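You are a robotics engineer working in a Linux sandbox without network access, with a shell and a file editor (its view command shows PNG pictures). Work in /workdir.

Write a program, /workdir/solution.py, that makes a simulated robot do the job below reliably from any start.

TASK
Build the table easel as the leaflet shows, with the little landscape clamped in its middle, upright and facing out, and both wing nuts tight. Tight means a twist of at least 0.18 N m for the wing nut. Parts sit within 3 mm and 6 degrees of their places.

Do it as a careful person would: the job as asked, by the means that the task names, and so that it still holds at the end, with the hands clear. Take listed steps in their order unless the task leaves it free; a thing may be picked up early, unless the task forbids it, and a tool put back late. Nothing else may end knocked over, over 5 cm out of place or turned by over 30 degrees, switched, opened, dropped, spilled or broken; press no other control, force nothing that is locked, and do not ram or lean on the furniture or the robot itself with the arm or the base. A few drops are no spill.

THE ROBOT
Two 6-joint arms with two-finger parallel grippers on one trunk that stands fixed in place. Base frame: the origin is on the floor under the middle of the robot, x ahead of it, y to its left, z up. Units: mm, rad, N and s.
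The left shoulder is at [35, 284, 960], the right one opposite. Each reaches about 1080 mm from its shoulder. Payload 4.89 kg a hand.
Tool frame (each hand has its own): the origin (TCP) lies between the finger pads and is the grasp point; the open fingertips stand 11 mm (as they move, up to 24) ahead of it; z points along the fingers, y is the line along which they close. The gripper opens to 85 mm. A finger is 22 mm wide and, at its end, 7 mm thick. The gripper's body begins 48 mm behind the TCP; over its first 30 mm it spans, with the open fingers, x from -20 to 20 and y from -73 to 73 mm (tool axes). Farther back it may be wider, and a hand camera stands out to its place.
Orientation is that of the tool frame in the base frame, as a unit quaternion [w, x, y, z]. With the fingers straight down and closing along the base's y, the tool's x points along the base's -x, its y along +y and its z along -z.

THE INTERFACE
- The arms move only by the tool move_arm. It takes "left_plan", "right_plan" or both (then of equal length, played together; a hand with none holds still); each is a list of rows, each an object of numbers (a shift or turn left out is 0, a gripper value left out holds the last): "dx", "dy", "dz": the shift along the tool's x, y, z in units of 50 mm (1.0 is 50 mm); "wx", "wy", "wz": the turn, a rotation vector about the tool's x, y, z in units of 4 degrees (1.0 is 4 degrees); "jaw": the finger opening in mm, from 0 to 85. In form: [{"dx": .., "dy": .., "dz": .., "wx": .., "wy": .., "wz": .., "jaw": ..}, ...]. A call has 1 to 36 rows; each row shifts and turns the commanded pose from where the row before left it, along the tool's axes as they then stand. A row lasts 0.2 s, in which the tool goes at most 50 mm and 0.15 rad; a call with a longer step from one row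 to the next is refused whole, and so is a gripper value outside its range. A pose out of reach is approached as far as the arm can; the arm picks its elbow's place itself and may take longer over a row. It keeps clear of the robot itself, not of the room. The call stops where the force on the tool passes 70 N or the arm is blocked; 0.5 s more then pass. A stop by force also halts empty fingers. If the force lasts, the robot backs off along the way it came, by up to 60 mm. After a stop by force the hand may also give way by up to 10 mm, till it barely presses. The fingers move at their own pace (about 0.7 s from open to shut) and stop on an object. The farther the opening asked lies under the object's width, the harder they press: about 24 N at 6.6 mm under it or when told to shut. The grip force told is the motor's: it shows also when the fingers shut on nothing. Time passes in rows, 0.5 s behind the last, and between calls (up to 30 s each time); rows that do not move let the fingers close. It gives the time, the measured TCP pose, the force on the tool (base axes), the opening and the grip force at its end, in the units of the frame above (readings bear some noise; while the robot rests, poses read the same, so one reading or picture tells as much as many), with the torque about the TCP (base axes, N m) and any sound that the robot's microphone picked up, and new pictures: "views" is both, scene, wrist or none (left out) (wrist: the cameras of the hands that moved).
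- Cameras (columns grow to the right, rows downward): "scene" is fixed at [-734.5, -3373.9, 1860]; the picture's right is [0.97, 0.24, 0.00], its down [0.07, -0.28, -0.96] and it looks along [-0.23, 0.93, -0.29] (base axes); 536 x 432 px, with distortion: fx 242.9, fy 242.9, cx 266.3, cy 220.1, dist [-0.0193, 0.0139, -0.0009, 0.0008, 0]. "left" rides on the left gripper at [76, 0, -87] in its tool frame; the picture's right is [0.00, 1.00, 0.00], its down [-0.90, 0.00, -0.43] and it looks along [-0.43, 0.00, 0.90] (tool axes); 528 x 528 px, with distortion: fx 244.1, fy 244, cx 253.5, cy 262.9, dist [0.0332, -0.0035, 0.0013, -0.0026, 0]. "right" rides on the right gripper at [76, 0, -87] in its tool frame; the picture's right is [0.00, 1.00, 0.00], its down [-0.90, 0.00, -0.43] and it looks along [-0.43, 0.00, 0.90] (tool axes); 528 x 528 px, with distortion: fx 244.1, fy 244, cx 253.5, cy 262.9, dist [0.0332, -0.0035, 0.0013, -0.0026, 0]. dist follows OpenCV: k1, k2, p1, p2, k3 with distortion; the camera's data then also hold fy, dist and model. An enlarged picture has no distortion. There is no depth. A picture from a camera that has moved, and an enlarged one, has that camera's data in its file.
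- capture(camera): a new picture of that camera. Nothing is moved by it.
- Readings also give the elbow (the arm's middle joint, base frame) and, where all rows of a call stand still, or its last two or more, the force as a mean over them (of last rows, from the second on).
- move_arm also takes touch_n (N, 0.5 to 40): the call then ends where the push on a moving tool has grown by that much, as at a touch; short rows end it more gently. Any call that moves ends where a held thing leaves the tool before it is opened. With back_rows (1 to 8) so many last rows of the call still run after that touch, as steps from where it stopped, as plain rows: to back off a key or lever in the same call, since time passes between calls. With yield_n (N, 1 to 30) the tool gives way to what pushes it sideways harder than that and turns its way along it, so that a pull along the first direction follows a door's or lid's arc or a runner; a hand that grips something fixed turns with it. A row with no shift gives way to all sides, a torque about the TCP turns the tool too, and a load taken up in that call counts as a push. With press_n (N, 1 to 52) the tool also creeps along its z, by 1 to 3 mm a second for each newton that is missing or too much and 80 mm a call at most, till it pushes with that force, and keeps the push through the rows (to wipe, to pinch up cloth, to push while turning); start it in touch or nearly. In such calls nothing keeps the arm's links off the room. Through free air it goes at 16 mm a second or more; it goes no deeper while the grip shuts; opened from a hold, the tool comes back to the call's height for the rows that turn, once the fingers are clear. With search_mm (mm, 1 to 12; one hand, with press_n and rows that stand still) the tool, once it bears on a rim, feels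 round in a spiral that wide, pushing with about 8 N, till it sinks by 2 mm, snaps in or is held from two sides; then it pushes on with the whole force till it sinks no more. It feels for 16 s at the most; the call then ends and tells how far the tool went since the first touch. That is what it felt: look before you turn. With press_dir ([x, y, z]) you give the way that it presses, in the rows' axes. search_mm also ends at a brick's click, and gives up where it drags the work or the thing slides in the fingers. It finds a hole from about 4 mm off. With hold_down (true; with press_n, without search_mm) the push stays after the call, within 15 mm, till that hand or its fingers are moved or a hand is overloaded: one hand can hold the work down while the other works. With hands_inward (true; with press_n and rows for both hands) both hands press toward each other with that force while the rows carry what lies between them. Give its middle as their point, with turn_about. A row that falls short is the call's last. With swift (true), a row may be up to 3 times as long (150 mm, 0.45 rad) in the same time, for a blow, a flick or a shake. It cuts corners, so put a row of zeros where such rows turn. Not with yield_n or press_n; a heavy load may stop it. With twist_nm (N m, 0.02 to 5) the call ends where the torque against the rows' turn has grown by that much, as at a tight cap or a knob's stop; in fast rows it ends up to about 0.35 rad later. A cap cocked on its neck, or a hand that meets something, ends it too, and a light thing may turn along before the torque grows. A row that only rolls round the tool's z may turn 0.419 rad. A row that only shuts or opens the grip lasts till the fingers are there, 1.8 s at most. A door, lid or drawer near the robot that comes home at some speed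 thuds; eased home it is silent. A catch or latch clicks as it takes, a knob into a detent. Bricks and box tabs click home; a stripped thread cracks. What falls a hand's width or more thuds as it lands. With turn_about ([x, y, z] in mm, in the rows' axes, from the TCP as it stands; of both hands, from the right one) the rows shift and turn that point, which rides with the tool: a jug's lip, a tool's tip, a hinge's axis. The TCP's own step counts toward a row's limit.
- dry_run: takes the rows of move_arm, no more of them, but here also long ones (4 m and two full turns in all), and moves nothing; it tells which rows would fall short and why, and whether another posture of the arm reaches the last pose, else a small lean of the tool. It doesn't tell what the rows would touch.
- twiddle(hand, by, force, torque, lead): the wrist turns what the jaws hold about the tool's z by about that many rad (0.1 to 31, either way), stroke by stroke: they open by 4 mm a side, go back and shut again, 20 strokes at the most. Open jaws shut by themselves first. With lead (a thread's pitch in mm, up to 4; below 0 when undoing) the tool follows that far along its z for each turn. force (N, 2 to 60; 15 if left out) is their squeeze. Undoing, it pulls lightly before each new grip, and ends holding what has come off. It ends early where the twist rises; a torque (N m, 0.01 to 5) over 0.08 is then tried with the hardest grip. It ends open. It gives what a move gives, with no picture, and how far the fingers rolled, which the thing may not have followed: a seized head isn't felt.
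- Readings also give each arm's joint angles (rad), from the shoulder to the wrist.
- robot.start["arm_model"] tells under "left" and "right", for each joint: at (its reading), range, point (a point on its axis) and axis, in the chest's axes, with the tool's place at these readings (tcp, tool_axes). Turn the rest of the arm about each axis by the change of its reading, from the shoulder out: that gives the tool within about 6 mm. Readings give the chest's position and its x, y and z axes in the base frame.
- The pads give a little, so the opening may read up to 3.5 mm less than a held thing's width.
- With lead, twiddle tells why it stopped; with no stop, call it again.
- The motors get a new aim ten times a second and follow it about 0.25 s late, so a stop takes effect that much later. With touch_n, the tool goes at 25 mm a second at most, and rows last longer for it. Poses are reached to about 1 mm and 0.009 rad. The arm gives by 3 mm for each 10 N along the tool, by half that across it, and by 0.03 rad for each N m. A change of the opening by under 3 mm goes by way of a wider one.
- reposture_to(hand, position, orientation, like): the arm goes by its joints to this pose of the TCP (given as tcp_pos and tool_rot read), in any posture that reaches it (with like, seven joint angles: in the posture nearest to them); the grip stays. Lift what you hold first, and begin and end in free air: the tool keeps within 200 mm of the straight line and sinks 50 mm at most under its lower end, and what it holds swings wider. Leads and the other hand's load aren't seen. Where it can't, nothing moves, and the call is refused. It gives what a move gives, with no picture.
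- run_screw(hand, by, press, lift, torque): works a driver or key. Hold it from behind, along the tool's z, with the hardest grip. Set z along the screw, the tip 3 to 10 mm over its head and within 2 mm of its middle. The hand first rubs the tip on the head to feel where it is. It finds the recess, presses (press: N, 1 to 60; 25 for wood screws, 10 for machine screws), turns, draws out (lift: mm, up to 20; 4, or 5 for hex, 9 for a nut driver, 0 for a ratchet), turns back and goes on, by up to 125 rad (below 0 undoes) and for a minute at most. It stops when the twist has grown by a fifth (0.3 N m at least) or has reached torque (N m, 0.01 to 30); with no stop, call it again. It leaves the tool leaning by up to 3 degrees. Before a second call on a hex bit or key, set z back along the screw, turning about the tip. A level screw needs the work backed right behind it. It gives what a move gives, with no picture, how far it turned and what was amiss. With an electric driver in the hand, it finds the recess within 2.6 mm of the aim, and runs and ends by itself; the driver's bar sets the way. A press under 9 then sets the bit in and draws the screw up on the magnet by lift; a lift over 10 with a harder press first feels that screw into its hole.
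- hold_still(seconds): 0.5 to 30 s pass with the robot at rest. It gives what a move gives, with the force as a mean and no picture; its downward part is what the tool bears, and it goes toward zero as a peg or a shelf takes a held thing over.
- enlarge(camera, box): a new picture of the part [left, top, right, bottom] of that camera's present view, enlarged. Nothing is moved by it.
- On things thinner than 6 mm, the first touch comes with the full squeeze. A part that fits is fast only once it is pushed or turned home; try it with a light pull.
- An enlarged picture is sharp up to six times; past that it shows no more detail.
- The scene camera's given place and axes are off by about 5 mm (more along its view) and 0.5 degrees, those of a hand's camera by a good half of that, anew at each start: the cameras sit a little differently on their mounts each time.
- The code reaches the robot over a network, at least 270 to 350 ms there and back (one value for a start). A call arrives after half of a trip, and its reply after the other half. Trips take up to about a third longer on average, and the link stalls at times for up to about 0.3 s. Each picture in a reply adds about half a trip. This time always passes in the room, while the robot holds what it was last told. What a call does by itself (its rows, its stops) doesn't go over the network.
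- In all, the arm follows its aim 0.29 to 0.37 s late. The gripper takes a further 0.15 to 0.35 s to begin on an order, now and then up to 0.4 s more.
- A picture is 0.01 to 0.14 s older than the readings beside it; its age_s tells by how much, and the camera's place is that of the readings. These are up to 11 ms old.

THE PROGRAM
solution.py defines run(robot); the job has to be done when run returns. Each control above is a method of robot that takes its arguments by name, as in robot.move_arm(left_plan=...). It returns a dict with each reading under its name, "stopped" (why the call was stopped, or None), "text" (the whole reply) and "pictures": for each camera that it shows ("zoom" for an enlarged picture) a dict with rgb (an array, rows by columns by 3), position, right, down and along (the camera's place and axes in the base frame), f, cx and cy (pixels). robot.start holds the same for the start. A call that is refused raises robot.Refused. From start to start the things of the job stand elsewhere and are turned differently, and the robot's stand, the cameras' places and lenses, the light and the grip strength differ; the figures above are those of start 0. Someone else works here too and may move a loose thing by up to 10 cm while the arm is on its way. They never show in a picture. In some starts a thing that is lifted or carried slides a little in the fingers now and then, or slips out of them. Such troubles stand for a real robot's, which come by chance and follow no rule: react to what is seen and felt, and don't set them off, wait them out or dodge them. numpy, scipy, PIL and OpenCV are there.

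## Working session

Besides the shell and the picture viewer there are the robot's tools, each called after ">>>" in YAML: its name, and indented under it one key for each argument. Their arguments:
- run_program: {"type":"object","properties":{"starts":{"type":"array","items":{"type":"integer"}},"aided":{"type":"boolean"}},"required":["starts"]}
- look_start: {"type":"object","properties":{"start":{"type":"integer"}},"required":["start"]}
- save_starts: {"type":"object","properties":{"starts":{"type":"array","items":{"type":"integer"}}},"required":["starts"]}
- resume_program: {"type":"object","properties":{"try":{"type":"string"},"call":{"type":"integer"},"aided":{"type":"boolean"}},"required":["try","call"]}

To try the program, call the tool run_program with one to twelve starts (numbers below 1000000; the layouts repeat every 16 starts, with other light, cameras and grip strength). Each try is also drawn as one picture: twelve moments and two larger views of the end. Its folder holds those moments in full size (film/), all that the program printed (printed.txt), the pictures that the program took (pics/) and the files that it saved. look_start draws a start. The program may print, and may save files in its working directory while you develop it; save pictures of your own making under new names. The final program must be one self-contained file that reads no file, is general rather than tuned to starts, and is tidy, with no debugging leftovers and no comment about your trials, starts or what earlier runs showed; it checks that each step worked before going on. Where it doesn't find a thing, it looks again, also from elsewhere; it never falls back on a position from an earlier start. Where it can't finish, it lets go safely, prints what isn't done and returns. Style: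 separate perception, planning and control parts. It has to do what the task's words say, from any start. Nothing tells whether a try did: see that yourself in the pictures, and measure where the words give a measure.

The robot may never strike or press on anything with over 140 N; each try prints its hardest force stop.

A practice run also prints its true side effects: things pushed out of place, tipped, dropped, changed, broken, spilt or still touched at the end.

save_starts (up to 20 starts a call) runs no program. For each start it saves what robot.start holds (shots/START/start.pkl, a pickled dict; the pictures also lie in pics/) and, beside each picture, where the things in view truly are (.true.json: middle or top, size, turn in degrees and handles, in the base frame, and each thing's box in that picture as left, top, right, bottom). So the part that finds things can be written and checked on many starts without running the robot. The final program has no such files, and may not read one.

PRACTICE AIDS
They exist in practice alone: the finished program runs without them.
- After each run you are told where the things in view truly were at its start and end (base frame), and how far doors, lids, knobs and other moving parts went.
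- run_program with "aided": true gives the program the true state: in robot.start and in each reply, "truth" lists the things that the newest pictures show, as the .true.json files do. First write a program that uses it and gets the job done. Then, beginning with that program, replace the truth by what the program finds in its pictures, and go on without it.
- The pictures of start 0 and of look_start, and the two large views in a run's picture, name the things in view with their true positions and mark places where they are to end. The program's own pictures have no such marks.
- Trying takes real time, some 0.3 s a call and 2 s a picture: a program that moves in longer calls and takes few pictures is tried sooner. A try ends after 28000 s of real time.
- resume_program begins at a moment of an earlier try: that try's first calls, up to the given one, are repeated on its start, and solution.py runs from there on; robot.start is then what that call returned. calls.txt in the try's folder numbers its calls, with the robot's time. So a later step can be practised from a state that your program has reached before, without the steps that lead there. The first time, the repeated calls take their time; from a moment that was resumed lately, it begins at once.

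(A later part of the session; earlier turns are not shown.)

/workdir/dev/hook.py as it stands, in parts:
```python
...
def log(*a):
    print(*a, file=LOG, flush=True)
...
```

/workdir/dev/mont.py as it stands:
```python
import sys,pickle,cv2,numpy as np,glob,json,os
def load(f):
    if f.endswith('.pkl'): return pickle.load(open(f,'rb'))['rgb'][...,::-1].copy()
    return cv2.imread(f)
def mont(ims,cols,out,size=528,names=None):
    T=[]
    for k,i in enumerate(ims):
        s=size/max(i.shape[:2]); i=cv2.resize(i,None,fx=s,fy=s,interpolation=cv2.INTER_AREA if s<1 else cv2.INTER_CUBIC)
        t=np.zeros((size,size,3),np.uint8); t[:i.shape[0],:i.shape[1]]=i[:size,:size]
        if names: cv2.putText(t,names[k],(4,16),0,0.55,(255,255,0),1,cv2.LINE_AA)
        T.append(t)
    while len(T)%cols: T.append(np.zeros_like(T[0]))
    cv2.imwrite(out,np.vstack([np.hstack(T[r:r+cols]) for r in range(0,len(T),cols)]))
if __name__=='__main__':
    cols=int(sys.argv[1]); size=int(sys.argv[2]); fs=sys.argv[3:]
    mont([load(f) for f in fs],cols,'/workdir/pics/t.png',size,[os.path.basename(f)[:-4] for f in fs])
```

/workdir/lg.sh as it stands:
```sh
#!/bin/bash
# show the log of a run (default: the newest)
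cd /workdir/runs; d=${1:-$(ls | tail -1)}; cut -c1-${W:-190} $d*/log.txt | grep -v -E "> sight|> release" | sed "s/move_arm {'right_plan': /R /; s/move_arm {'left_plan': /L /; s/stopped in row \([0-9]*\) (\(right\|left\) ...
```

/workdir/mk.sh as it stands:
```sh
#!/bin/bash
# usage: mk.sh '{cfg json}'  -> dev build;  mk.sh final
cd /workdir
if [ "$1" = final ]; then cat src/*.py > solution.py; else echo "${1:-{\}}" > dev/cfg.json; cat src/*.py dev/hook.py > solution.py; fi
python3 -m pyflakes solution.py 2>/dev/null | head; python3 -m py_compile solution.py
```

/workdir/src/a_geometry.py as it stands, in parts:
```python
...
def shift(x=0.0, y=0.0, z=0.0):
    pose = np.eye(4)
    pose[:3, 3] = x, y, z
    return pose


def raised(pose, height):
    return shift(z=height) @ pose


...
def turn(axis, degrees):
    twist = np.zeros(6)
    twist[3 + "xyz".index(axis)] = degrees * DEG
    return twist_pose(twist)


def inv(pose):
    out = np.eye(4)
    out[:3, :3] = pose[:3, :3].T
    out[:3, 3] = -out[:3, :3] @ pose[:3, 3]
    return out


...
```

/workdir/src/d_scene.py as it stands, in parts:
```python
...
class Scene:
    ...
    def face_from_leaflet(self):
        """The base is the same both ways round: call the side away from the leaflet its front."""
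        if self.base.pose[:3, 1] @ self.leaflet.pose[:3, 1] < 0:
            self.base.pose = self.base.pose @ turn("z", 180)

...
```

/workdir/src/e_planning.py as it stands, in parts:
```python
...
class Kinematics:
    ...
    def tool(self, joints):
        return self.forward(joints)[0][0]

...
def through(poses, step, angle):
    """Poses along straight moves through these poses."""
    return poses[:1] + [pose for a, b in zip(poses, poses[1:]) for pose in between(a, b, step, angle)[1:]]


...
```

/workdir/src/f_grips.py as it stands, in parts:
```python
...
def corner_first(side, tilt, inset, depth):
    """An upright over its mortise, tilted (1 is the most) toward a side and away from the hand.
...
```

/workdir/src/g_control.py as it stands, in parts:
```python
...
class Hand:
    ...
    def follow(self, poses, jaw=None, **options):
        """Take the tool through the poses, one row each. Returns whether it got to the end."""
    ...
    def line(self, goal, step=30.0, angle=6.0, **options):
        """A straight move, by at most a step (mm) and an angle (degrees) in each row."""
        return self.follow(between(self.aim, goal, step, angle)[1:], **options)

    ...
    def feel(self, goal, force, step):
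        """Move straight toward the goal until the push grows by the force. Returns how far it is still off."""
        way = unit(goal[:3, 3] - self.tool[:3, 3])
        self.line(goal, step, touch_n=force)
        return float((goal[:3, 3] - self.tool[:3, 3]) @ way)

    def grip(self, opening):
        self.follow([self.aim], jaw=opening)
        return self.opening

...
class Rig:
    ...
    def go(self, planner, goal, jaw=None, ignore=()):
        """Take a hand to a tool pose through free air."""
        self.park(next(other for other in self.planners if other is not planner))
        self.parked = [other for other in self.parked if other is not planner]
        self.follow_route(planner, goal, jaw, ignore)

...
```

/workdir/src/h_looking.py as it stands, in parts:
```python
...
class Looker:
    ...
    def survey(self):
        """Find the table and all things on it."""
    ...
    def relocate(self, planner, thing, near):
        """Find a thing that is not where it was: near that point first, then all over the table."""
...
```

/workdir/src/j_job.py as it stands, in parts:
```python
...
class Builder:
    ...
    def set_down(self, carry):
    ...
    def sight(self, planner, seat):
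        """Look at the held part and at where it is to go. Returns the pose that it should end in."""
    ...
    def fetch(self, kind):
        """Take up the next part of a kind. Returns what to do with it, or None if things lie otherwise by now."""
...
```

```bash
cd /workdir && W=230 ./lg.sh 020_start0 | grep -v EXTRA | tail -32; echo; W=230 ./lg.sh 020_start5 | grep -E "^>|^<|TROUBLE|left the|STATE" | tr '\n' ';' | cut -c1-3000
```

```text
< find cpu 31 []
STATE 28
> mount upright
< next_carry cpu 3 upright right cost 0.0 slant 45 open 36 
> approach upright
 #29 t107 R 22} [36.0] tcp [446.3 138.1 778.3] F [-0.2 0. 0.3] T [1. -2. 2.] gap 35.8 
 fit upright moved [0. -0. 1.8 -0. -0.1 -0. ] agree 0.72 vs truth [0.2 0.4 0.4] yaw 0.0 tilt 90.0/90
> grasp upright
 #31 t109 R 1} tcp [442.8 134.1 771.4] F [0.5 0.4 -0.1] T [0. -1. -1.] gap 35.8 
 #32 t112 R 9, touch_n: 5.0} tcp [426.5 115.5 745.4] F [0.2 -0.6 -0.2] T [0. 1. -2.] gap 35.8 
 #33 t114 R 1} [0.0] tcp [426.5 115.6 745.5] F [-0.2 0.8 0. ] T [-3. 2. 0.] gap 20.0 
 #34 t116 R 6} tcp [426.3 115.1 785.9] F [0.2 0.2 0.3] T [-1. 0. -3.] gap 0.0 
TROUBLE the upright slipped
 truth upright [537.0, 112.0, 727.0] yaw -49.0 tilt 90 foot 720.0
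 truth upright [448.0, 137.0, 727.0] yaw -44.0 tilt 90 foot 720.0
> relocate upright
 #36 t117 R 31} tcp [426.6 115. 786.3] F [-0.7 0.2 -0.1] T [-1. -1. 0.] gap 0.0 row1: the held thing left the tool; the commanded pose is now the measured one 
lanner, centre, 2)
 File "solution.py", line 1790, in look_over
 return self.visit(planner, chosen, planner.hand.picture)
 ~~~~~~~~~~^^^^^^^^^^^^^^^^^^^^^^^^^^^^^^^^^^^^^^^
 File "solution.py", line 1681, in visit
 self.rig.go(planner, pose)
 ~~~~~~~~~~~^^^^^^^^^^^^^^^
 File "solution.py", line 1647, in go
 self.follow_route(planner, goal, jaw, ignore)
 ~~~~~~~~~~~~~~~~~^^^^^^^^^^^^^^^^^^^^^^^^^^^^
 File "solution.py", line 1656, in follow_route
 raise Trouble(f"the {hand.side} arm was stopped: {hand.stopped}")
<run_path>.Trouble: the right arm was stopped: row1: the held thing left the tool; the commanded pose is now the measured one

STATE 36

< find_base cpu 4 ;< calibrate cpu 2 ;< find cpu 31 [];STATE 30;> mount upright;< next_carry cpu 2 upright right cost 0.0 slant 45 open 36 ;> approach upright;> grasp upright;> insert;> enter;> lower;STATE 51;> mount upright;< next_carry cpu 1 upright left cost 3.2 slant 45 open 36 ;< calibrate cpu 4 ;> approach upright;> grasp upright;> insert;> enter;> enter;> enter;> enter;> enter;> enter;TROUBLE the upright does not go in;> insert;> enter;> enter;> enter;> enter;> enter;> enter;TROUBLE the upright does not go in;> set_down;< next_carry cpu 1 upright right cost 0.0 slant 45 open 36 ;> approach upright;> grasp upright;> insert;> enter;> enter;> enter;> enter;> lower;STATE 193;> mount ledge;< next_carry cpu 0 ledge right cost 4.1 slant 0 open 12.099999999999998 ;> approach ledge;> grasp ledge;> insert;> enter;> lower;STATE 215;> mount canvas;< next_carry cpu 5 canvas right cost 3.9 slant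 30 open 32 RELAY [504.1 -21.5 719.3];> approach canvas;> grasp canvas;> set_down;TROUBLE the canvas slipped;> relocate canvas; #224 t536 R 6} tcp [497.1 -17.1 890.5] F [-0.2 0.3 0.1] T [-1. -1. 2.] gap 0.2 row1: the held thing left the tool; the commanded pose is now the measured one ; EXTRA {row1: the held thing left the tool; the commanded pose is now the measured one};<run_path>.Trouble: the right arm was stopped: row1: the held thing left the tool; the commanded pose is now the measured one;STATE 224;
```

```bash
cd /workdir && W=200 ./lg.sh 020_start5 | grep -v EXTRA | sed -n '/STATE 30/,/TROUBLE the upright does/p' | cut -c1-170 | head -90
```

```text
STATE 30
> mount upright
< next_carry cpu 2 upright right cost 0.0 slant 45 open 36 
> approach upright
 #31 t116 R 21} [36.0] tcp [501.2 71. 776.1] F [-0.2 -0.2 0.5] T [0. -1. 2.] gap 36.5 
 fit upright moved [-0.6 0.1 -0.4 0. -0.2 -0. ] agree 0.70 vs truth [0.1 -0.5 -0.6] yaw 0.3 tilt 90.0/90
> grasp upright
 #33 t118 R 1} tcp [497.7 67. 771.3] F [0.2 0.5 -0.2] T [3. 0. 0.] gap 36.5 
 #34 t121 R 10, touch_n: 5.0} tcp [482.6 45.9 745.5] F [-0.2 -0.4 -0.1] T [1. -2. -2.] gap 36.5 
 #35 t123 R 1} [0.0] tcp [482.6 46. 745.7] F [0.4 0.1 0.1] T [-4. 0. -5.] gap 20.1 
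 #36 t125 R 6} tcp [482.6 45.5 784.7] F [0. 0.2 -0.8] T [-3. -1. -3.] gap 20.1 
> insert
 #37 t131 R 25} tcp [644.6 87.3 880.2] F [-0.8 -0.1 -0.7] T [2. -4. 0.] gap 20.1 
 fit upright moved [-0.8 1.8 0. 0.9 0. -0. ] agree 0.95 vs truth [-0.8 -1.7 0.6] yaw 0.3 tilt 14.5/15
 fit base moved [1. 0.2 0.4 0. 0. -0. ] agree 0.92 vs truth [0.5 -0. 0.3] yaw -0.2 tilt 0.0/0
 #40 t134 R 2} tcp [645. 86.3 869.6] F [-0.1 -0.4 -0.5] T [-2. 2. -2.] gap 20.1 
> enter
 #41 t139 R 20, touch_n: 10.0} tcp [641.7 67.3 850.9] F [0.5 0.4 0.4] T [4. 5. 8.] gap 20.1 
> lower
 #42 t141 R 7, touch_n: 8.0} tcp [641. 66.5 832.8] F [-1.4 2.3 3.1] T [32. -8. 12.] gap 20.1 
 #43 t142 R 2} tcp [641.8 65.6 834.6] F [-0.8 1. -4.2] T [12. -3. 8.] gap 20.1 
 #44 t144 R 2, touch_n: 8.0} tcp [641.8 66.4 833.2] F [-0.3 -0.9 2.6] T [14. -7. 1.] gap 20.1 
 #45 t145 R 2} tcp [642.4 66.3 833.9] F [0.4 0.4 -3.8] T [2. -7. 5.] gap 20.1 
 #46 t146 R 2, touch_n: 8.0} tcp [642.2 66.7 832.5] F [-1.8 0.1 4.7] T [7. 0. -1.] gap 20.1 
 #47 t149 R 9, touch_n: 5.0} tcp [642.2 66.3 827.7] F [-0.5 0.2 0.1] T [11. -15. 0.] gap 20.1 row9: TOUCH 
 #48 t151 R 1} [36.0] tcp [642.2 66.4 827.9] F [0.4 -0.1 0.1] T [-3. 0. 2.] gap 36.2 
 #49 t153 R 6} tcp [621.6 43. 858.7] F [-0.1 0.9 -1. ] T [1. 2. 2.] gap 36.2 
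 fit base moved [0.2 -0.1 0.3 0. 0. -0. ] agree 0.94 vs truth [0.5 -0.3 0.6] yaw 0.8 tilt 0.0/0
 fit upright moved [-0. -0.1 0.1 0.2 0. 0. ] agree 0.91 vs truth [0.5 -0.6 0.5] yaw 0.8 tilt 0.2/0
 truth base [696.0, 44.0, 741.0] yaw -42.0 tilt 0 foot 720.0
 truth upright [655.0, 81.0, 859.0] yaw -42.0 tilt 0 foot 726.0
 truth upright [509.0, 207.0, 727.0] yaw -40.0 tilt 90 foot 720.0
STATE 51
> mount upright
< next_carry cpu 1 upright left cost 3.2 slant 45 open 36 
 #52 t162 R 29} tcp [350.4 -426.3 1396.7] F [0. 0.5 0.9] T [-1. 1. 0.] gap 36.2 
 #53 t167 L 17} tcp [583.7 238.3 1135.4] F [0.9 0.6 0.3] T [0. -1. 3.] gap 85.4 
 #56 t172 L 13} tcp [702. 46.2 1048.2] F [0.2 -0.5 -0.6] T [2. 0. 2.] gap 85.4 
 #59 t178 L 23} tcp [693. 47.8 1047.1] F [-0.1 -0.3 -0.2] T [-3. 0. 6.] gap 85.4 
 #62 t184 L 18} tcp [519.1 -56.5 953.7] F [0. 0.3 -0.6] T [-2. 3. -1.] gap 85.4 
 #65 t193 L 34} tcp [812.6 108.8 1002.7] F [0.5 -0.1 -0.1] T [1. -2. 4.] gap 85.4 
< calibrate cpu 4 
> approach upright
 #68 t204 L 36} [36.0] tcp [506.9 203.7 778.2] F [-0.8 0.6 0.2] T [1. 0. 1.] gap 36.5 
 fit upright moved [-1.2 0.1 0.5 -0. -0.2 -0. ] agree 0.77 vs truth [-0. -1.6 -0.5] yaw -0.3 tilt 90.0/90
> grasp upright
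 #70 t206 L 1} tcp [502.8 199.8 771.7] F [-0.5 0.9 -0.4] T [5. 0. 0.] gap 36.5 
 #71 t209 L 9, touch_n: 5.0} tcp [488. 179.3 744.5] F [-0.2 0.3 0. ] T [-5. 4. -3.] gap 36.5 
 #72 t210 L 1} [0.0] tcp [488.3 179.8 744.9] F [-1.1 0.4 2.8] T [3. 4. -7.] gap 20.1 
 #73 t212 L 5} tcp [487.8 180.8 785.4] F [-0.5 0.4 -0.1] T [-3. -1. 0.] gap 20.1 
> insert
 #74 t221 L 36} tcp [773.7 62.1 928.8] F [-0.5 -0.8 -0.9] T [4. -1. 2.] gap 20.1 
 #75 t224 L 9} tcp [746.8 -0.6 880.3] F [-0.1 -1.1 -0.3] T [1. -2. -1.] gap 20.1 
 fit upright moved [-1.3 -0.8 1.7 -0.1 0. -0. ] agree 0.88 vs truth [-0.5 -1.2 0.8] yaw 0.3 tilt 13.9/14
 fit base moved [-0.5 -0.2 0.2 0. 0. -0.1] agree 0.94 vs truth [-0.3 -0.4 1.6] yaw 0.5 tilt 0.0/0
 #78 t227 L 2} tcp [747.7 -0. 867.4] F [-0.7 -0.3 0.7] T [2. 1. 0.] gap 20.1 
> enter
 #79 t231 L 20, touch_n: 10.0} tcp [750.5 13.8 862.6] F [-0.1 0.5 2.6] T [2. 9. -3.] gap 20.1 row18: TOUCH 
 #80 t232 L 1} tcp [749.4 11.7 864.1] F [0.3 1.1 -1.2] T [1. 1. -2.] gap 20.1 
 #81 t234 L 4} tcp [747.4 -0.6 882.3] F [0.2 -0.2 -0.3] T [1. 2. 0.] gap 20.1 
 fit upright moved [-0.1 0.2 0.5 0.1 0. -0. ] agree 0.82 vs truth [-0.1 -1.6 1.4] yaw 0.1 tilt 13.2/13
 fit base moved [-0.1 0.4 0.1 0. 0. -0. ] agree 0.93 vs truth [-0.1 -0. 1.7] yaw 0.5 tilt 0.0/0
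 #84 t237 L 2} tcp [747.6 1. 868.7] F [0.4 0.8 -0.7] T [0. -1. 3.] gap 20.1 
> enter
 #85 t241 L 20, touch_n: 10.0} tcp [749.8 13.6 862.3] F [0.1 0.3 0.2] T [2. 2. 2.] gap 20.1 row18: TOUCH 
 #86 t242 L 1} tcp [749.5 12.6 864.1] F [-0.2 0.3 -1.4] T [-1. -3. 1.] gap 20.1 
 #87 t244 L 4} tcp [747.6 -0.9 881.2] F [-0.3 -0.4 0.3] T [-1. -2. 2.] gap 20.1 
 fit upright moved [0. 0.3 0.2 0.1 0. 0. ] agree 0.84 vs truth [-0. -0.9 1. ] yaw -0.2 tilt 13.3/13
 fit base moved [-0.1 -0. 0. 0. 0. -0. ] agree 0.95 vs truth [-0.2 0. 1.8] yaw 0.5 tilt 0.0/0
 #90 t247 L 2} tcp [747.3 0.2 869.2] F [-0.3 -1. -0.8] T [3. 0. -2.] gap 20.1 
> enter
 #91 t251 L 20, touch_n: 10.0} tcp [749.1 12.7 862.1] F [-0.5 0.6 1.1] T [0. 3. -1.] gap 20.1 row18: TOUCH 
 #92 t252 L 1} tcp [748.6 11.8 864.1] F [0.7 -0.4 -1.1] T [0. -5. -1.] gap 20.1 
 #93 t254 L 4} tcp [746.7 -1.9 881.1] F [0.2 -0.7 -0.5] T [2. -1. 2.] gap 20.1 
 fit upright moved [0. 0.2 0.2 0.1 0. 0. ] agree 0.88 vs truth [0.5 -1.1 1.7] yaw -0.1 tilt 13.0/13
 fit base moved [0.3 0.1 0. 0. 0. -0. ] agree 0.94 vs truth [0.1 -0.1 1.8] yaw 0.5 tilt 0.0/0
 #96 t257 L 2} tcp [748.6 -1.2 869. ] F [0.3 -0.2 -1.5] T [-2. 5. 1.] gap 20.1 
> enter
 #97 t261 L 20, touch_n: 10.0} tcp [751.2 12. 862.4] F [0.4 0.1 0.3] T [3. 3. -2.] gap 20.1 row18: TOUCH 
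 #98 t262 L 1} tcp [750.4 11.6 864.2] F [-0.6 -0.3 -1.1] T [-1. -2. -3.] gap 20.1 
 #99 t264 L 4} tcp [749.1 -0.4 880.2] F [0.2 0.7 -0.2] T [2. -1. 0.] gap 20.1 
 fit upright moved [0. 0.2 -0. 0. 0. 0. ] agree 0.86 vs truth [-0.1 -0.8 1.5] yaw 0.1 tilt 13.1/13
 fit base moved [-0.1 0. 0.1 0. 0. 0. ] agree 0.94 vs truth [0.1 -0. 1.9] yaw 0.5 tilt 0.0/0
 #102 t267 L 2} tcp [747.9 1.1 868.8] F [0.3 -0.1 -0.3] T [0. 0. 1.] gap 20.1 
> enter
 #103 t271 L 20, touch_n: 10.0} tcp [750.9 14.1 861.9] F [0.7 0.1 -0.8] T [-2. -4. 0.] gap 20.1 row18: TOUCH 
 #104 t272 L 1} tcp [751.4 13.3 864.1] F [0.6 -0.3 0. ] T [-2. -2. 0.] gap 20.1 
 #105 t274 L 4} tcp [747.5 -0.4 881. ] F [0.7 0.3 0.9] T [3. 1. 1.] gap 20.1 
 fit upright moved [-0. -0.1 0.1 -0.1 0. 0. ] agree 0.84 vs truth [0.4 -1.3 1.9] yaw -0.2 tilt 13.1/13
 fit base moved [-0. 0.1 -0. 0. 0. -0. ] agree 0.93 vs truth [0.1 0.1 1.8] yaw 0.5 tilt 0.0/0
```

```bash
cd /workdir && cat src/f_grips.py
```

```text
# ======================================================================================
# Planning, part 2: grips, and which hand takes a part where.
# ======================================================================================

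Grip = collections.namedtuple("Grip", "pose width opening cost mounts")
Carry = collections.namedtuple("Carry", "cost planner grip goal seat")

STANDOFF = 45.0    # how far back along its fingers a hand stands before and after a grip
LIFT = 40.0        # how far a part is lifted straight up before it is carried

# How high over its seat each part must be to be clear of the easel, and from where it leaves that in view.
ENTRY = {"upright": BASE_TOP - MORTISE_FLOOR, "ledge": STUD_Z - LEDGE_Z, "canvas": LEDGE_TOP - GROOVE_FLOOR,
         "clamp": STUD_Z - SEATS["clamp"][0][2, 3], "rail": STUD_Z - RAIL_Z, "nut": STUD_Z - RAIL_Z - RAIL_TOP}
VIEWPOINT = {"ledge": (0, 0, 14), "canvas": (0, -28, 12), "clamp": (0, 0, 14), "rail": (0, -24, 14), "nut": (0, 0, 26)}
STROKE = 300       # degrees through which a hand must be free to roll over a nut


def grips_from_above(frame, width, plays, offsets, tilts, cost=0.0, best_tilt=0, flips=(0, 180), mounts=True):
    """Grips that close along the frame's y, with the fingertips down to the frame's origin."""
    grips = []
    for flip, tilt, offset, play in itertools.product(flips, tilts, offsets, plays):
        height = 6 * math.cos(tilt * DEG) + 10 * abs(math.sin(tilt * DEG))
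        pose = (frame @ shift(offset, 0, height) @ turn("z", flip) @ POINTING_DOWN @ turn("y", tilt)
                @ shift(z=6 - fingertip_reach(width)))
        price = cost + abs(tilt - best_tilt) / 12 + abs(offset) / 15 + (plays[0] - play) / 10
        grips.append(Grip(pose, width, width + play, price, mounts))
    return grips


def upright_grips():
    """Slanted grips on a lying upright, with the camera toward its foot; the steepest near its top."""
    frame = shift(0, -5, 88) @ turn("x", -90) @ turn("z", 90)
    return (grips_from_above(frame, 20, (16, 8), (0, -25, -50), (45, 35, 25, 52), best_tilt=45, flips=(0,))
            + grips_from_above(frame, 20, (16, 8), (-94,), (58, 65), -3.0, best_tilt=45, flips=(0,)))


def nut_grips():
    """Grips on a nut's hub, roughly along its wings, and on the tips of its wings."""
    grips = grips_from_above(shift(z=7) @ turn("z", 90), WINGSPAN, (14,), (0,), (0, -12, 12, -25, 25), 2.0, mounts=False)
    grips += grips_from_above(shift(z=1.8), HUB, (16, 10), (0,), (0,))
    return grips + grips_from_above(shift(z=1.8), HUB, (16, 10), (0,), (-12, 12, -25, 25), mounts=False)


GRIPS = {
    "upright": upright_grips(),
    "ledge": grips_from_above(shift(0, sum(LIP) / 2, GROOVE_FLOOR + 2), LIP[1] - LIP[0], (5.5,), (0, -5, 5), (0,))
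    + grips_from_above(shift(z=5), 53, (14, 8), (0, -25, 25), (0, -20, 20, -40, 40), mounts=False),
    "canvas": grips_from_above(shift(z=CANVAS_TOP - 26), 16, (16,), (0, -20, 20, -40, 40), (0, -15, 15, -30, 30, -45, 45)),
    "clamp": grips_from_above(shift(z=5), 53, (14, 8), (0, -12, 12), (0, -12, 12, -30, 30)),
    "rail": grips_from_above(shift(z=2), 24, (16, 8), (0, -12, 12), (0, -15, 15, -30, 30)),
    "nut": nut_grips(),
}


def corner_first(side, tilt, inset, depth):
    """An upright over its mortise, tilted (1 is the most) toward a side and away from the hand.

    The lowest corner of its foot lies by the inset within the mortise's walls, and by the depth under its rim.
    """
    return (shift(side * (10 - inset), inset - 7, ENTRY["upright"] - depth)
            @ turn("x", 11 * tilt) @ turn("y", 8 * tilt * side) @ shift(-10 * side, 7, 0))


def entry_stages(kind, seat):
    """A part's poses relative to its seat: where it is looked at, where it hovers, and on until it has entered.

    An upright fits too closely to be aimed: one corner dips in and slides against the walls, and it straightens there.
    """
    if kind == "upright":
        stages = (1, 2.5, -14), (1, 2.5, -3), (1, 2.5, 1.3), (1, -2, 1.3), (0.35, -2, 1.8), (0.15, -1.5, 5), (0, -0.7, 12)
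        return [corner_first(np.sign(seat[0, 3] * seat[0, 0]), *stage) for stage in stages]
    return [raised(shift(*VIEWPOINT[kind]), ENTRY[kind]), shift(z=ENTRY[kind] + 5), shift(z=ENTRY[kind] - 6)]


def turned_seats(kind, seat):
    """The poses of a part that come to the same thing in its seat."""
    yaws = {"upright": (0, 180), "rail": (0, 180), "nut": range(0, 360, 30)}.get(kind, (0,))
    return [seat @ turn("z", yaw) for yaw in yaws]


class Chooser:
    """Weighs the ways in which the hands could bring a part to its seat."""

    def __init__(self, scene, planners):
        self.scene, self.planners = scene, planners

    def path_cost(self, planner, poses, opening, ignore, load=None):
        """The cost of straight moves through these tool poses: less for more room and an easier posture."""
        path = through(poses, 9.0, 4.0)
        joints = planner.arm.trace(path)
        if len(joints) < len(path):
            return math.inf
        room = planner.clearance(joints, opening, load, ignore + ["table"], other_aside=True).min()
        if room < 2.0 or planner.lowest(joints, opening) < self.scene.table - 0.5:
            return math.inf
        slack = np.minimum(joints - planner.arm.limits[:, 0], planner.arm.limits[:, 1] - joints).min()
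        return 4 * ramp(room, 14.0, 2.0) ** 2 + 3 * ramp(slack, 0.25, 0.0)

    def pick_cost(self, planner, thing, pose, grip):
        """The cost of taking the thing up from a pose, or of setting it down there."""
        tool = pose @ grip.pose
        if planner.arm.solve(tool) is None or pose_slant(tool) > 67 or abs(tool[2, 1]) > 0.1:
            return math.inf
        ignore = [thing, self.scene.holder] if thing is self.scene.canvas else [thing]
        cost = self.path_cost(planner, [tool @ shift(z=-STANDOFF), tool], grip.opening, ignore)
        if cost < math.inf:
            cost += self.path_cost(planner, [tool, raised(tool, LIFT)], grip.width, ignore) / 3
        return cost + grip.cost

    def mount_cost(self, planner, thing, seat, grip):
        """The cost of bringing the thing down into its seat and of letting go there."""
        goal = self.scene.base.pose @ seat
        tool = goal @ grip.pose
        if not grip.mounts or planner.arm.solve(tool) is None:
            return math.inf
        stages = entry_stages(thing.kind, seat)
        poses = [goal @ stage @ grip.pose for stage in stages[:2] + stages[-1:]] + [tool]
        if thing.kind == "nut":
            stroke = poses[:1] + [tool @ turn("z", angle) for angle in np.linspace(0, STROKE, 4)]
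            return self.path_cost(planner, stroke, 60.0, [thing] + self.scene.easel())
        cost = self.path_cost(planner, poses, grip.width, [thing])
        if cost < math.inf:
            cost += self.retreat(planner, thing, tool, grip.opening)[0] / 2
        return cost

    def retreat(self, planner, thing, tool, opening):
        """The cost and the end of an open hand's way off a thing: back along its fingers, or else straight up."""
        back, up = tool @ shift(z=-STANDOFF), raised(tool, STANDOFF)
        cost = self.path_cost(planner, [tool, back], opening, [thing])
        return (cost, back) if cost < math.inf else (self.path_cost(planner, [tool, up], opening, [thing]) + 2, up)

    def hand_cost(self, planner):
        return 0.0 if planner.hand.calibrated else 3.0

    def mountings(self, thing, seat, holds=None):
        """For each (planner, grip) pair that can mount the thing, its cheapest way."""
        ways = []
        for planner, grip in holds or itertools.product(self.planners, GRIPS[thing.kind]):
            cost, turned = min(((self.mount_cost(planner, thing, turned, grip), turned)
                                for turned in turned_seats(thing.kind, seat)), key=first)
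            if cost < math.inf:
                ways.append(Carry(cost + self.hand_cost(planner), planner, grip, None, turned))
        return ways

    def best_pick(self, thing, pose, ways, bound=math.inf):
        """The cheapest of these ways for a thing at a pose, if one costs less than the bound. Or None."""
        best = None
        for way in sorted(ways, key=lambda way: way.cost + way.grip.cost):
            if way.cost + way.grip.cost >= bound:
                break
            cost = way.cost + self.pick_cost(way.planner, thing, pose, way.grip)
            if cost < bound:
                best, bound = way._replace(cost=cost), cost
        return best

    def free_places(self, thing, count):
        """Poses on the table that leave room around the thing, as unlike each other as can be."""
        scene, points = self.scene, shape_spheres(thing.shape)[::2]
        turns = np.array([turn("z", yaw) @ thing.rest for yaw in range(0, 360, 10)])
        places = np.vstack([shift(*spot) @ turns for spot in scene.spots(thing)])
        places = places[scene.supports(thing, places)]
        rooms = np.concatenate([scene.gaps(carried(some, points), [thing, "table"]).min(axis=1)
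                                for some in np.array_split(places, 1 + len(places) // 500)])
        places, rooms = places[rooms > 14], np.minimum(rooms[rooms > 14], 45)
        marks = carried(places, np.c_[np.eye(3) * 120, np.zeros(3)]).reshape(-1, 12)
        chosen, apart = [], np.full(len(places), 1e4)
        while len(chosen) < min(count, len(places)):
            chosen.append(np.argmax(apart * rooms))
            apart = np.minimum(apart, np.linalg.norm(marks - marks[chosen[-1]], axis=1))
        return list(places[chosen])

    def relay(self, thing, ways, picks):
        """A move of the thing, by one of the picks, to a free place from where it can be mounted. Or None."""
        drops = [pick._replace(cost=pick.cost - pick.grip.cost) for pick in picks]
        best = None
        for place in self.free_places(thing, 70) if picks else ():
            onward = self.best_pick(thing, place, ways, best.cost - picks[0].cost if best else math.inf)
            way = onward and self.best_pick(thing, place, drops, best.cost - onward.cost if best else math.inf)
            if way:
                best = way._replace(cost=way.cost + onward.cost, goal=place)
        return best

    def picks(self, thing):
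        """The cheapest few ways to take a thing up."""
        picks = [Carry(self.pick_cost(planner, thing, thing.pose, grip) + self.hand_cost(planner), planner, grip, None, None)
                 for planner, grip in itertools.product(self.planners, GRIPS[thing.kind])]
        return sorted((pick for pick in picks if pick.cost < math.inf), key=first)[:8]

    def choose(self, thing, ways):
        """The next carry of a thing: into a seat by one of these ways, or else to a better place. Or None."""
        direct = self.best_pick(thing, thing.pose, ways)
        if ways and (direct is None or direct.cost > min(way.cost + way.grip.cost for way in ways) + 8):
            relay = self.relay(thing, ways, self.picks(thing))
            if relay and (direct is None or relay.cost + 4 < direct.cost):
                return relay
        return direct

    def next_carry(self, kind):
        """Which loose part of a kind to take next and how, so that all of them get mounted most easily."""
        loose = [thing for thing in self.scene.of_kind(kind) if thing.seat is None]
        ways = [self.mountings(loose[0], seat) for seat in self.scene.open_seats(kind)]
        plans = [[(thing, self.choose(thing, way)) for thing, way in zip(order, ways)]
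                 for order in itertools.permutations(loose)]

        def cost(step):
            return 100.0 if step[1] is None else step[1].cost + 4 * (step[1].seat is None)

        return min(min(plans, key=lambda plan: sum(map(cost, plan))), key=cost)

    def onward(self, planner, grip, may_mount):
        """Where to take the thing that a hand holds by this grip: into a seat, or else onto the table. Or None."""
        thing = planner.hand.load
        seats = self.scene.open_seats(thing.kind)
        ways = [way for seat in seats if may_mount for way in self.mountings(thing, seat, [(planner, grip)])]
        if ways:
            return min(ways, key=first)
        ways = [way for seat in seats for way in self.mountings(thing, seat)]
        relay = self.relay(thing, ways, [Carry(0.0, planner, grip, None, None)])
        drops = (Carry(self.pick_cost(planner, thing, place, grip), planner, grip, place, None)
                 for place in self.free_places(thing, 150))
        return relay or next((drop for drop in drops if drop.cost < math.inf), None)
```

```bash
cd /workdir && W=200 ./lg.sh 020_start5 | grep -v EXTRA | sed -n '/> set_down/,$p' | cut -c1-150 | head -90; ls runs/020_start5/ov_0[6-8]* runs/020_start5/pics | head -40
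```

```text
> set_down
 #149 t357 L 36} tcp [459.7 5.1 1047.2] F [-0.4 0.9 -0.2] T [-4. 8. -1.] gap 20.1 
 #150 t361 L 14} tcp [418. 13. 784.3] F [-0.3 0. -1.1] T [-2. -1. -2.] gap 20.1 
 fit upright moved [0. 0.6 0. 0.3 -0. 0. ] agree 0.74 vs truth [0.8 -0.8 1.4] yaw 0.2 tilt 90.1/90
 fit upright moved [0. 0.6 0.1 0.4 -0. 0. ] agree 0.74 vs truth [0.8 -0.7 1.3] yaw 0.2 tilt 90.2/90
 fit upright moved [0. 0.7 0.1 0.4 -0. 0. ] agree 0.74 vs truth [0.9 -0.7 1.2] yaw 0.2 tilt 90.2/90
 #152 t363 L 4} tcp [418.4 9.2 749.1] F [0.8 0.6 -0.9] T [-3. 4. 0.] gap 20.1 
 #153 t366 L 11, touch_n: 2.5} tcp [419.1 9.5 745.4] F [-0.8 0.1 0.5] T [7. -8. -2.] gap 20.1 row8: TOUCH 
 #154 t367 L 1} [36.0] tcp [419.1 9.6 745.3] F [-0.1 0.1 -0.4] T [-2. 1. -2.] gap 35.9 
 #155 t369 L 6} tcp [442.2 29. 777.4] F [-0.7 0.7 -0.3] T [0. -2. 2.] gap 35.9 
 fit upright moved [-0.7 0.2 -2.4 0. 0.3 0. ] agree 0.77 vs truth [0.3 -0.5 -0.5] yaw 0.3 tilt 90.0/90
< next_carry cpu 1 upright right cost 0.0 slant 45 open 36 
> approach upright
 #157 t378 L 26} tcp [351. 422.4 1398.9] F [-0.8 0.4 0.4] T [1. 0. 2.] gap 35.9 
 #158 t384 R 27} [36.0] tcp [443.9 30.2 777.1] F [-0.6 -0.3 -0.5] T [1. -1. 2.] gap 36.2 
 fit upright moved [0.2 -0. 0.7 0. -0. -0. ] agree 0.64 vs truth [0.8 0. -0.5] yaw 0.3 tilt 90.0/90
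> grasp upright
 #160 t386 R 1} tcp [438.8 26.3 770.6] F [-0.2 0.1 -0.6] T [0. 2. 1.] gap 36.2 
 #161 t389 R 9, touch_n: 5.0} tcp [420.5 10.3 745.3] F [-0.2 0.4 0.4] T [0. 0. 2.] gap 36.2 
 #162 t390 R 1} [0.0] tcp [420.5 10.4 745.3] F [-0.1 -1.1 0.2] T [10. -13. 1.] gap 19.8 
 #163 t393 R 6} tcp [420.7 10.4 785.2] F [-0.2 -0.3 -0.3] T [-2. 1. 2.] gap 19.8 
> insert
 #164 t402 R 36} tcp [732.3 -24.5 913.8] F [-1.3 0.7 -0.4] T [-5. 1. 4.] gap 19.8 
 #165 t403 R 2} tcp [745. -5.2 881.4] F [0.8 -0.4 -0.3] T [-1. 3. -3.] gap 19.8 
 fit upright moved [-0.5 -1.1 0.2 -0.5 0. -0. ] agree 0.88 vs truth [0.3 -0.2 0.8] yaw -0.3 tilt 13.3/14
 fit base moved [1.8 -2.4 -0.7 0. 0. -0.5] agree 0.94 vs truth [0.6 -0.8 1.1] yaw -0.0 tilt 0.0/0
 #168 t406 R 2} tcp [744.4 -8.5 870. ] F [0.4 -0.8 -0.2] T [-1. -4. 1.] gap 19.8 
> enter
 #169 t410 R 20, touch_n: 10.0} tcp [730.3 -12.4 863.1] F [-3.3 0.8 1.2] T [12. 20. 8.] gap 19.8 row18: TOUCH 
 #170 t412 R 1} tcp [731.1 -11.8 864.7] F [-0.9 -0.1 -1.2] T [-2. 1. -1.] gap 19.8 
 #171 t413 R 4} tcp [743.8 -9.3 881.1] F [-0.1 1. -0.8] T [2. -1. 1.] gap 19.8 
 fit upright moved [-0.1 -0. -0. -0. 0. -0. ] agree 0.94 vs truth [0. -0.5 0.5] yaw 0.4 tilt 13.0/14
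 fit base moved [0.9 0.3 -0.3 0. 0. 0.1] agree 0.93 vs truth [0.5 -1.2 0.8] yaw 0.1 tilt 0.0/0
 #174 t416 R 2} tcp [745.4 -9.4 870.1] F [0.2 0.2 0.1] T [-2. 0. 2.] gap 19.8 
> enter
 #175 t420 R 20, touch_n: 10.0} tcp [732.2 -11.7 864.2] F [-0.5 -0.5 2. ] T [-2. 5. 1.] gap 19.8 row18: TOUCH 
 #176 t422 R 1} tcp [732.2 -11.5 865.8] F [0.2 -0.2 -1.4] T [1. -2. -1.] gap 19.8 
 #177 t423 R 4} tcp [745.4 -9. 883.3] F [-0.1 0.3 -0.9] T [-1. -3. 0.] gap 19.8 
 fit upright moved [-0. -0.1 -0. -0.1 0. 0. ] agree 0.75 vs truth [0.1 -1.1 0.3] yaw -0.4 tilt 12.8/13
 fit upright moved [-0. -0.1 -0. -0.1 0. 0. ] agree 0.75 vs truth [-0. -1.3 0.3] yaw -0.4 tilt 12.7/13
 fit upright moved [-0. -0. 0. -0.2 0. 0. ] agree 0.75 vs truth [-0.2 -1.4 0.4] yaw -0.4 tilt 12.6/13
 fit base moved [-0.3 -0.2 0. 0. 0. 0. ] agree 0.95 vs truth [0.2 -1.1 0.8] yaw 0.1 tilt 0.0/0
 #180 t427 R 2} tcp [746. -7.2 871.4] F [0.3 0.3 -0.2] T [0. 1. -2.] gap 19.8 
> enter
 #181 t431 R 20, touch_n: 10.0} tcp [731.6 -11.9 863.8] F [-1. -1.1 2. ] T [-8. 11. -1.] gap 19.8 row18: TOUCH 
 #182 t432 R 1} tcp [733.8 -10.9 865.5] F [-0.3 -0.6 -1.5] T [-1. 2. -1.] gap 19.8 
 #183 t434 R 4} tcp [745.7 -7.6 882. ] F [-0.5 0.8 -1.2] T [1. -1. 2.] gap 19.8 
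 fit upright moved [-0. 0.3 0.2 0.2 -0. 0. ] agree 0.93 vs truth [-0. -0.8 0.4] yaw -0.5 tilt 13.1/14
 fit base moved [0.2 0.1 -0. 0. 0. -0. ] agree 0.92 vs truth [0.4 -1.1 0.8] yaw 0.1 tilt 0.0/0
 #186 t437 R 2} tcp [744.2 -7.9 869.8] F [-0.6 -0.7 0.3] T [-4. 0. 2.] gap 19.8 
> enter
 #187 t442 R 20, touch_n: 10.0} tcp [725.2 -11.2 852.1] F [1.9 -0.9 -1.5] T [-12. -12. -7.] gap 19.8 
> lower
 #188 t444 R 7, touch_n: 8.0} tcp [724.6 -13. 831.2] F [0.1 -0.4 0.3] T [8. 1. -2.] gap 19.8 
 #189 t447 R 10, touch_n: 5.0} tcp [724.8 -13.7 827.2] F [0.3 1. 0.3] T [16. -17. -3.] gap 19.8 row10: TOUCH 
 #190 t448 R 1} [36.0] tcp [724.8 -13.7 827.2] F [1. -0.3 -1. ] T [5. -1. -1.] gap 36.2 
 #191 t451 R 6} tcp [704. -36.3 858.8] F [0. -1.4 1. ] T [1. 2. 3.] gap 36.2 
 fit base moved [0.9 -1.3 -0.4 0. 0. -0.4] agree 0.92 vs truth [0.2 -0.7 0.3] yaw 0.7 tilt 0.0/0
 fit upright moved [-0. -0. 0.1 0.2 0.1 -0.1] agree 0.84 vs truth [0.7 -0.1 0.3] yaw 0.6 tilt 0.4/0
 fit upright moved [-0. -0.1 0.1 0.3 -0.1 0. ] agree 0.91 vs truth [0.8 -1.1 0.2] yaw -0.3 tilt 0.3/0
 truth base [697.0, 37.0, 741.0] yaw -44.0 tilt 0 foot 720.0
 truth upright [657.0, 75.0, 859.0] yaw -44.0 tilt 0 foot 726.0
 truth upright [737.0, 0.0, 859.0] yaw -43.0 tilt 0 foot 726.0
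STATE 193
> mount ledge
< next_carry cpu 0 ledge right cost 4.1 slant 0 open 12.099999999999998 
> approach ledge
 #194 t458 R 21} [12.099999999999998] tcp [553.4 -111.1 807.3] F [-0.4 -0.5 0.9] T [-1. -2. -2.] gap 11.9 
 fit ledge moved [0.2 -0.6 0.1 0. 0. 0.1] agree 0.96 vs truth [0.2 -0.5 -0.3] yaw 0.5 tilt 0.0/0
> grasp ledge
 #196 t460 R 1} tcp [554.4 -110.3 799. ] F [0.4 0.6 -0.4] T [-2. -2. 3.] gap 11.9 
 #197 t462 R 10, touch_n: 5.0} tcp [554.7 -110.3 761.5] F [-0.2 -0.1 -0.1] T [-2. 1. -1.] gap 11.9 
 #198 t464 R 1} [0.0] tcp [554.6 -110.4 761.4] F [0.1 -1.2 0. ] T [8. 5. 2.] gap 6.6 
 #199 t466 R 6} tcp [554.6 -110.5 801.7] F [0.2 -0.4 -1.3] T [1. 5. 0.] gap 6.6 
> insert
 #200 t473 R 26} tcp [675.3 12.9 1048.8] F [0.2 0.6 -1.4] T [-3. 5. -2.] gap 6.6 
 fit ledge moved [0.5 -1.5 -3.1 -1.2 -0.9 0.1] agree 0.96 vs truth [0.1 -1.2 1.6] yaw -0.3 tilt 1.5/1
 fit base moved [-1.2 0.1 -0.1 0. 0. -0.2] agree 0.94 vs truth [-0.7 0.2 0.2] yaw 0.5 tilt 0.0/0
 fit upright moved [0. 0. 0. 0. -0. -0.] agree 0.00 vs truth [-0.1 0.9 0.2] yaw 0.5 tilt 0.4/0
 fit upright moved [0. 0. 0. -0. 0. -0.] agree 0.00 vs truth [-0.2 -0.3 0.1] yaw -0.4 tilt 0.3/0
 #203 t476 R 1} tcp [676.3 15.4 1043.2] F [-0.1 -0.2 -2. ] T [-2. -3. -4.] gap 6.6 
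> enter
 #204 t480 R 13, touch_n: 3.0} tcp [676.7 16.5 1030.8] F [1.1 -0.7 -1.1] T [-4. 2. 0.] gap 6.6 
> lower
 #205 t485 R 36, touch_n: 8.0} tcp [675.8 15.8 976.9] F [-1. -1.3 -2.3] T [-10. 5. 3.] gap 6.6 row21: TOUCH 
 #206 t486 R 1} tcp [676.1 15.9 980.2] F [0.1 -0.8 -1.7] T [-12. 9. 4.] gap 6.6 
 #207 t494 R 36, touch_n: 8.0} tcp [674.3 16.2 875.8] F [0. -0.3 -1.3] T [-6. 4. -3.] gap 6.6 
 #208 t498 R 15, touch_n: 8.0} tcp [674.5 15.8 832.3] F [-0.5 -0.7 -0.8] T [-7. 3. 0.] gap 6.6 
 #209 t499 R 2} tcp [674.4 15.5 836.9] F [0.5 0.2 -1.5] T [-2. 3. 1.] gap 6.6 
 #210 t501 R 2, touch_n: 8.0} tcp [674.6 15.5 831. ] F [1.3 0.1 -1.4] T [-5. 3. 6.] gap 6.6 
runs/020_start5/ov_069_0.jpg
runs/020_start5/ov_077_0.jpg
runs/020_start5/ov_077_1.jpg
runs/020_start5/ov_083_0.jpg
runs/020_start5/ov_083_1.jpg
runs/020_start5/ov_089_0.jpg
runs/020_start5/ov_089_1.jpg

runs/020_start5/pics:
000_left.json
000_left.png
000_right.json
000_right.png
000_scene.json
000_scene.png
004_right.json
004_right.png
006_right.json
006_right.png
009_right.json
009_right.png
013_right.json
013_right.png
016_right.json
016_right.png
018_right.json
018_right.png
022_right.json
022_right.png
023_zoom.json
023_zoom.png
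026_right.json
026_right.png
027_zoom.json
027_zoom.png
031_right.json
031_right.png
032_zoom.json
032_zoom.png
035_right.json
```

```bash
cd /workdir && ls dev; grep -l search_mm -r dev runs/*/calls.txt runs/*/log.txt 2>/dev/null | head; ls runs | tr '\n' ' '; for r in runs/0*/log.txt; do n=$(grep -c "> enter" $r); echo -n "$(dirname $r | cut -c6-):"; grep -E "^> (enter|lower|mount)" $r | awk '/mount/{printf " %s",substr($3,1,2)} /enter/{printf "e"} /lower/{printf "l"}'; echo; done 2>/dev/null | grep ": " | tail -32
```

```text
base.py
cfg.json
d1.py
d2.py
d3.py
d4.py
e1.py
e2.py
e3.py
e4.py
e5.py
hook.py
kin0.py
lib.py
m2.py
m2lib.py
m3.py
m4.py
measure.py
mont.py
ortho_dbg.py
p1.py
p2.py
shapes_dev.py
t1.py
t2.py
x.py
runs/011_start0/log.txt
002_start1 003_start0 004_start0 005_start0 006_start0 007_start1 007_start2 008_start0 008_start10 008_start11 008_start12 008_start13 008_start3 008_start4 008_start5 008_start6 008_start7 008_start8 008_start9 009_start0 010_start0 011_start0 012_start0 013_start0 014_start0 015_start0 016_start0 017_start0 017_start1 017_start2 017_start4 018_start2 019_start2 020_start0 020_start11 020_start5 020_start8 009_start0: up
013_start0: up up
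014_start0: up
015_start0: up le ca
016_start0: ca
017_start0: up up
017_start1: up up le ca cl ra nu nu
017_start2: up
017_start4: up up le ca cl ra nu nu
020_start0: up
020_start11: upel upelel leel cael clel rael nu nu
020_start5: upel upeeeeeeeeeeeeeeeel leel ca
020_start8: upel upel leel cael clel rael nu nu
```

```bash
cd /workdir && grep -B3 -A4 search_mm runs/011_start0/log.txt | cut -c1-420 | head -40; python3 dev/mont.py 2 600 runs/020_start5/ov_077_1.jpg runs/020_start5/ov_173_1.jpg 2>&1 | tail -1; ls runs/020_start5/film runs/020_start5/ov_1[67]*
```

```text
    fit upright moved [ 0.1  1.2  0.7  0.7  0.  -0.2] agree 0.89 vs truth [-1.3  0.2 -0.6] yaw 0.2 tilt 0.5/1
    fit base moved [-0.1 -0.1  0.   0.   0.  -0. ] agree 0.94 vs truth [-1.7 -0.  -0.7] yaw 0.4 tilt 0.0/0
([-0.06, -1.01, 36.29], 'lean 0.5')
  #61 t168 move_arm {'right_plan': 1, 'press_n': 8, 'press_dir': [0.70941, -0.00069, 0.7048], 'search_mm': 3}  tcp [720.3 -12.2 882.5] F [ 2.  -0.6  7. ] T [  5. -27.  -3.] gap 20.4  
     EXTRA {'left_mean force': [0.03, -0.05, -0.03], 'right_mean force': [0.23, 0.1, 7.27], 'the right tool went since the first touch': [-2.1, -0.8, -2.1]} []
([0.06, -2.35, 34.51], 'lean 0.4')
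> sight
     EXTRA {'taken': ''} []
runs/020_start5/ov_167_0.jpg
runs/020_start5/ov_167_1.jpg
runs/020_start5/ov_173_0.jpg
runs/020_start5/ov_173_1.jpg
runs/020_start5/ov_179_0.jpg
runs/020_start5/ov_179_1.jpg

runs/020_start5/film:
00_0s.png
01_30s.png
02_55s.png
03_81s.png
04_131s.png
05_162s.png
06_221s.png
07_261s.png
08_309s.png
09_363s.png
10_458s.png
11_536s.png
```

View /workdir/pics/t.png

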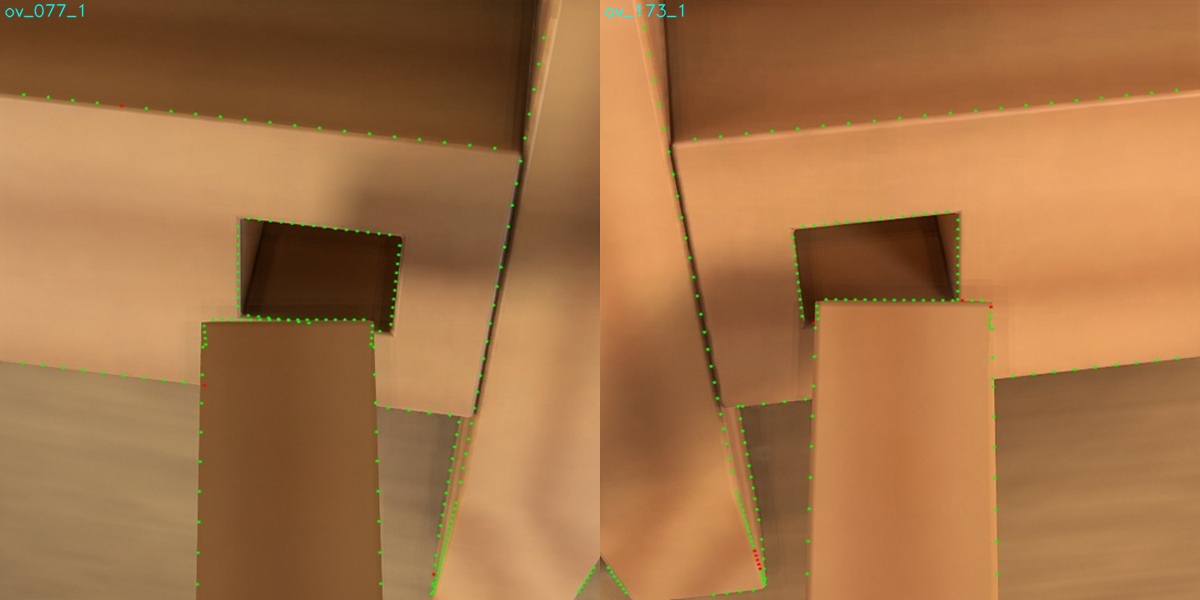

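```bash
cd /workdir && cat > dev/e6.py <<'EOF'
rng = np.random.default_rng(5)
b.looker.survey(); b.scene.face_from_leaflet()
carry = None
while not carry:
    try: carry = b.fetch("upright")
    except Slipped as t:
        log("SLIP"); pl = next(p for p in b.rig.planners if p.hand.load); th, pl.hand.load = pl.hand.load, None; pl.hand.grip(40); b.looker.relocate(pl, th, pl.hand.tool[:3,3]); carry = None; continue
    if carry and carry.seat is None: b.set_down(carry); carry = None
planner, hand, seat = carry.planner, carry.planner.hand, carry.seat
side = np.sign(seat[0, 3] * seat[0, 0])
S = lambda *s: corner_first(side, *s)
b.rig.go(planner, b.scene.base.pose @ seat @ S(1, 2.5, -14) @ inv(hand.held))
res = collections.defaultdict(list)
for k in range(36):
    v = "ABC"[k % 3]
    if k % 3 == 0: e = rng.normal(0, 1, 4) * (0.7, 0.7, 0.7, 0.4)
    goal = b.sight(planner, seat) @ shift(*e[:3]) @ turn("z", e[3])
    T = lambda *s: goal @ S(*s) @ inv(hand.held)
    D = np.nan
    if v == "A":
        hand.line(T(1, 2.5, -3), 10.0)
        ok = hand.follow(through([T(*s) for s in ((1, 2.5, -3), (1, 2.5, 1.3), (1, -2, 1.3), (0.35, -2, 1.8), (0.15, -1.5, 5), (0, -0.7, 12))], 2.5, 2.0), touch_n=10.0) and hand.force[2] < 3
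    else:
        hand.line(T(1, 3.5, -2), 10.0)
        D = 6 - hand.feel(T(1, 3.5, 6), 2.0, 0.7)
        st = ((1, -2, D + 0.8), (0.35, -2, D + 1.2), (0.15, -1.5, D + 4), (0, -0.7, 12)) if v == "B" else ((1, -1.5, D + 1.5), (0.5, -1.5, D + 2.5), (0.2, -1.2, D + 5), (0, -0.7, 12))
        ok = hand.follow(through([hand.aim] + [T(*s) for s in st], 2.5, 2.0), touch_n=10.0) and hand.force[2] < 3
    res[v].append(int(ok)); log("RESULT", v, int(ok), "e", e.round(1), "D %.1f" % D, "depth %.1f" % (12 + T(0, -0.7, 12)[2, 3] - hand.tool[2, 3]), hand.force)
    hand.line(raised(hand.aim, max(0.0, T(0, 0, 0)[2, 3] - hand.aim[2, 3]) + 3), 4.0)
    hand.line(b.scene.base.pose @ seat @ S(1, 2.5, -14) @ inv(hand.held), 6.0, 3.0)
print(dict(res))
EOF
./mk.sh '{"script": "/workdir/dev/e6.py"}'
```

```text
(no output)
```

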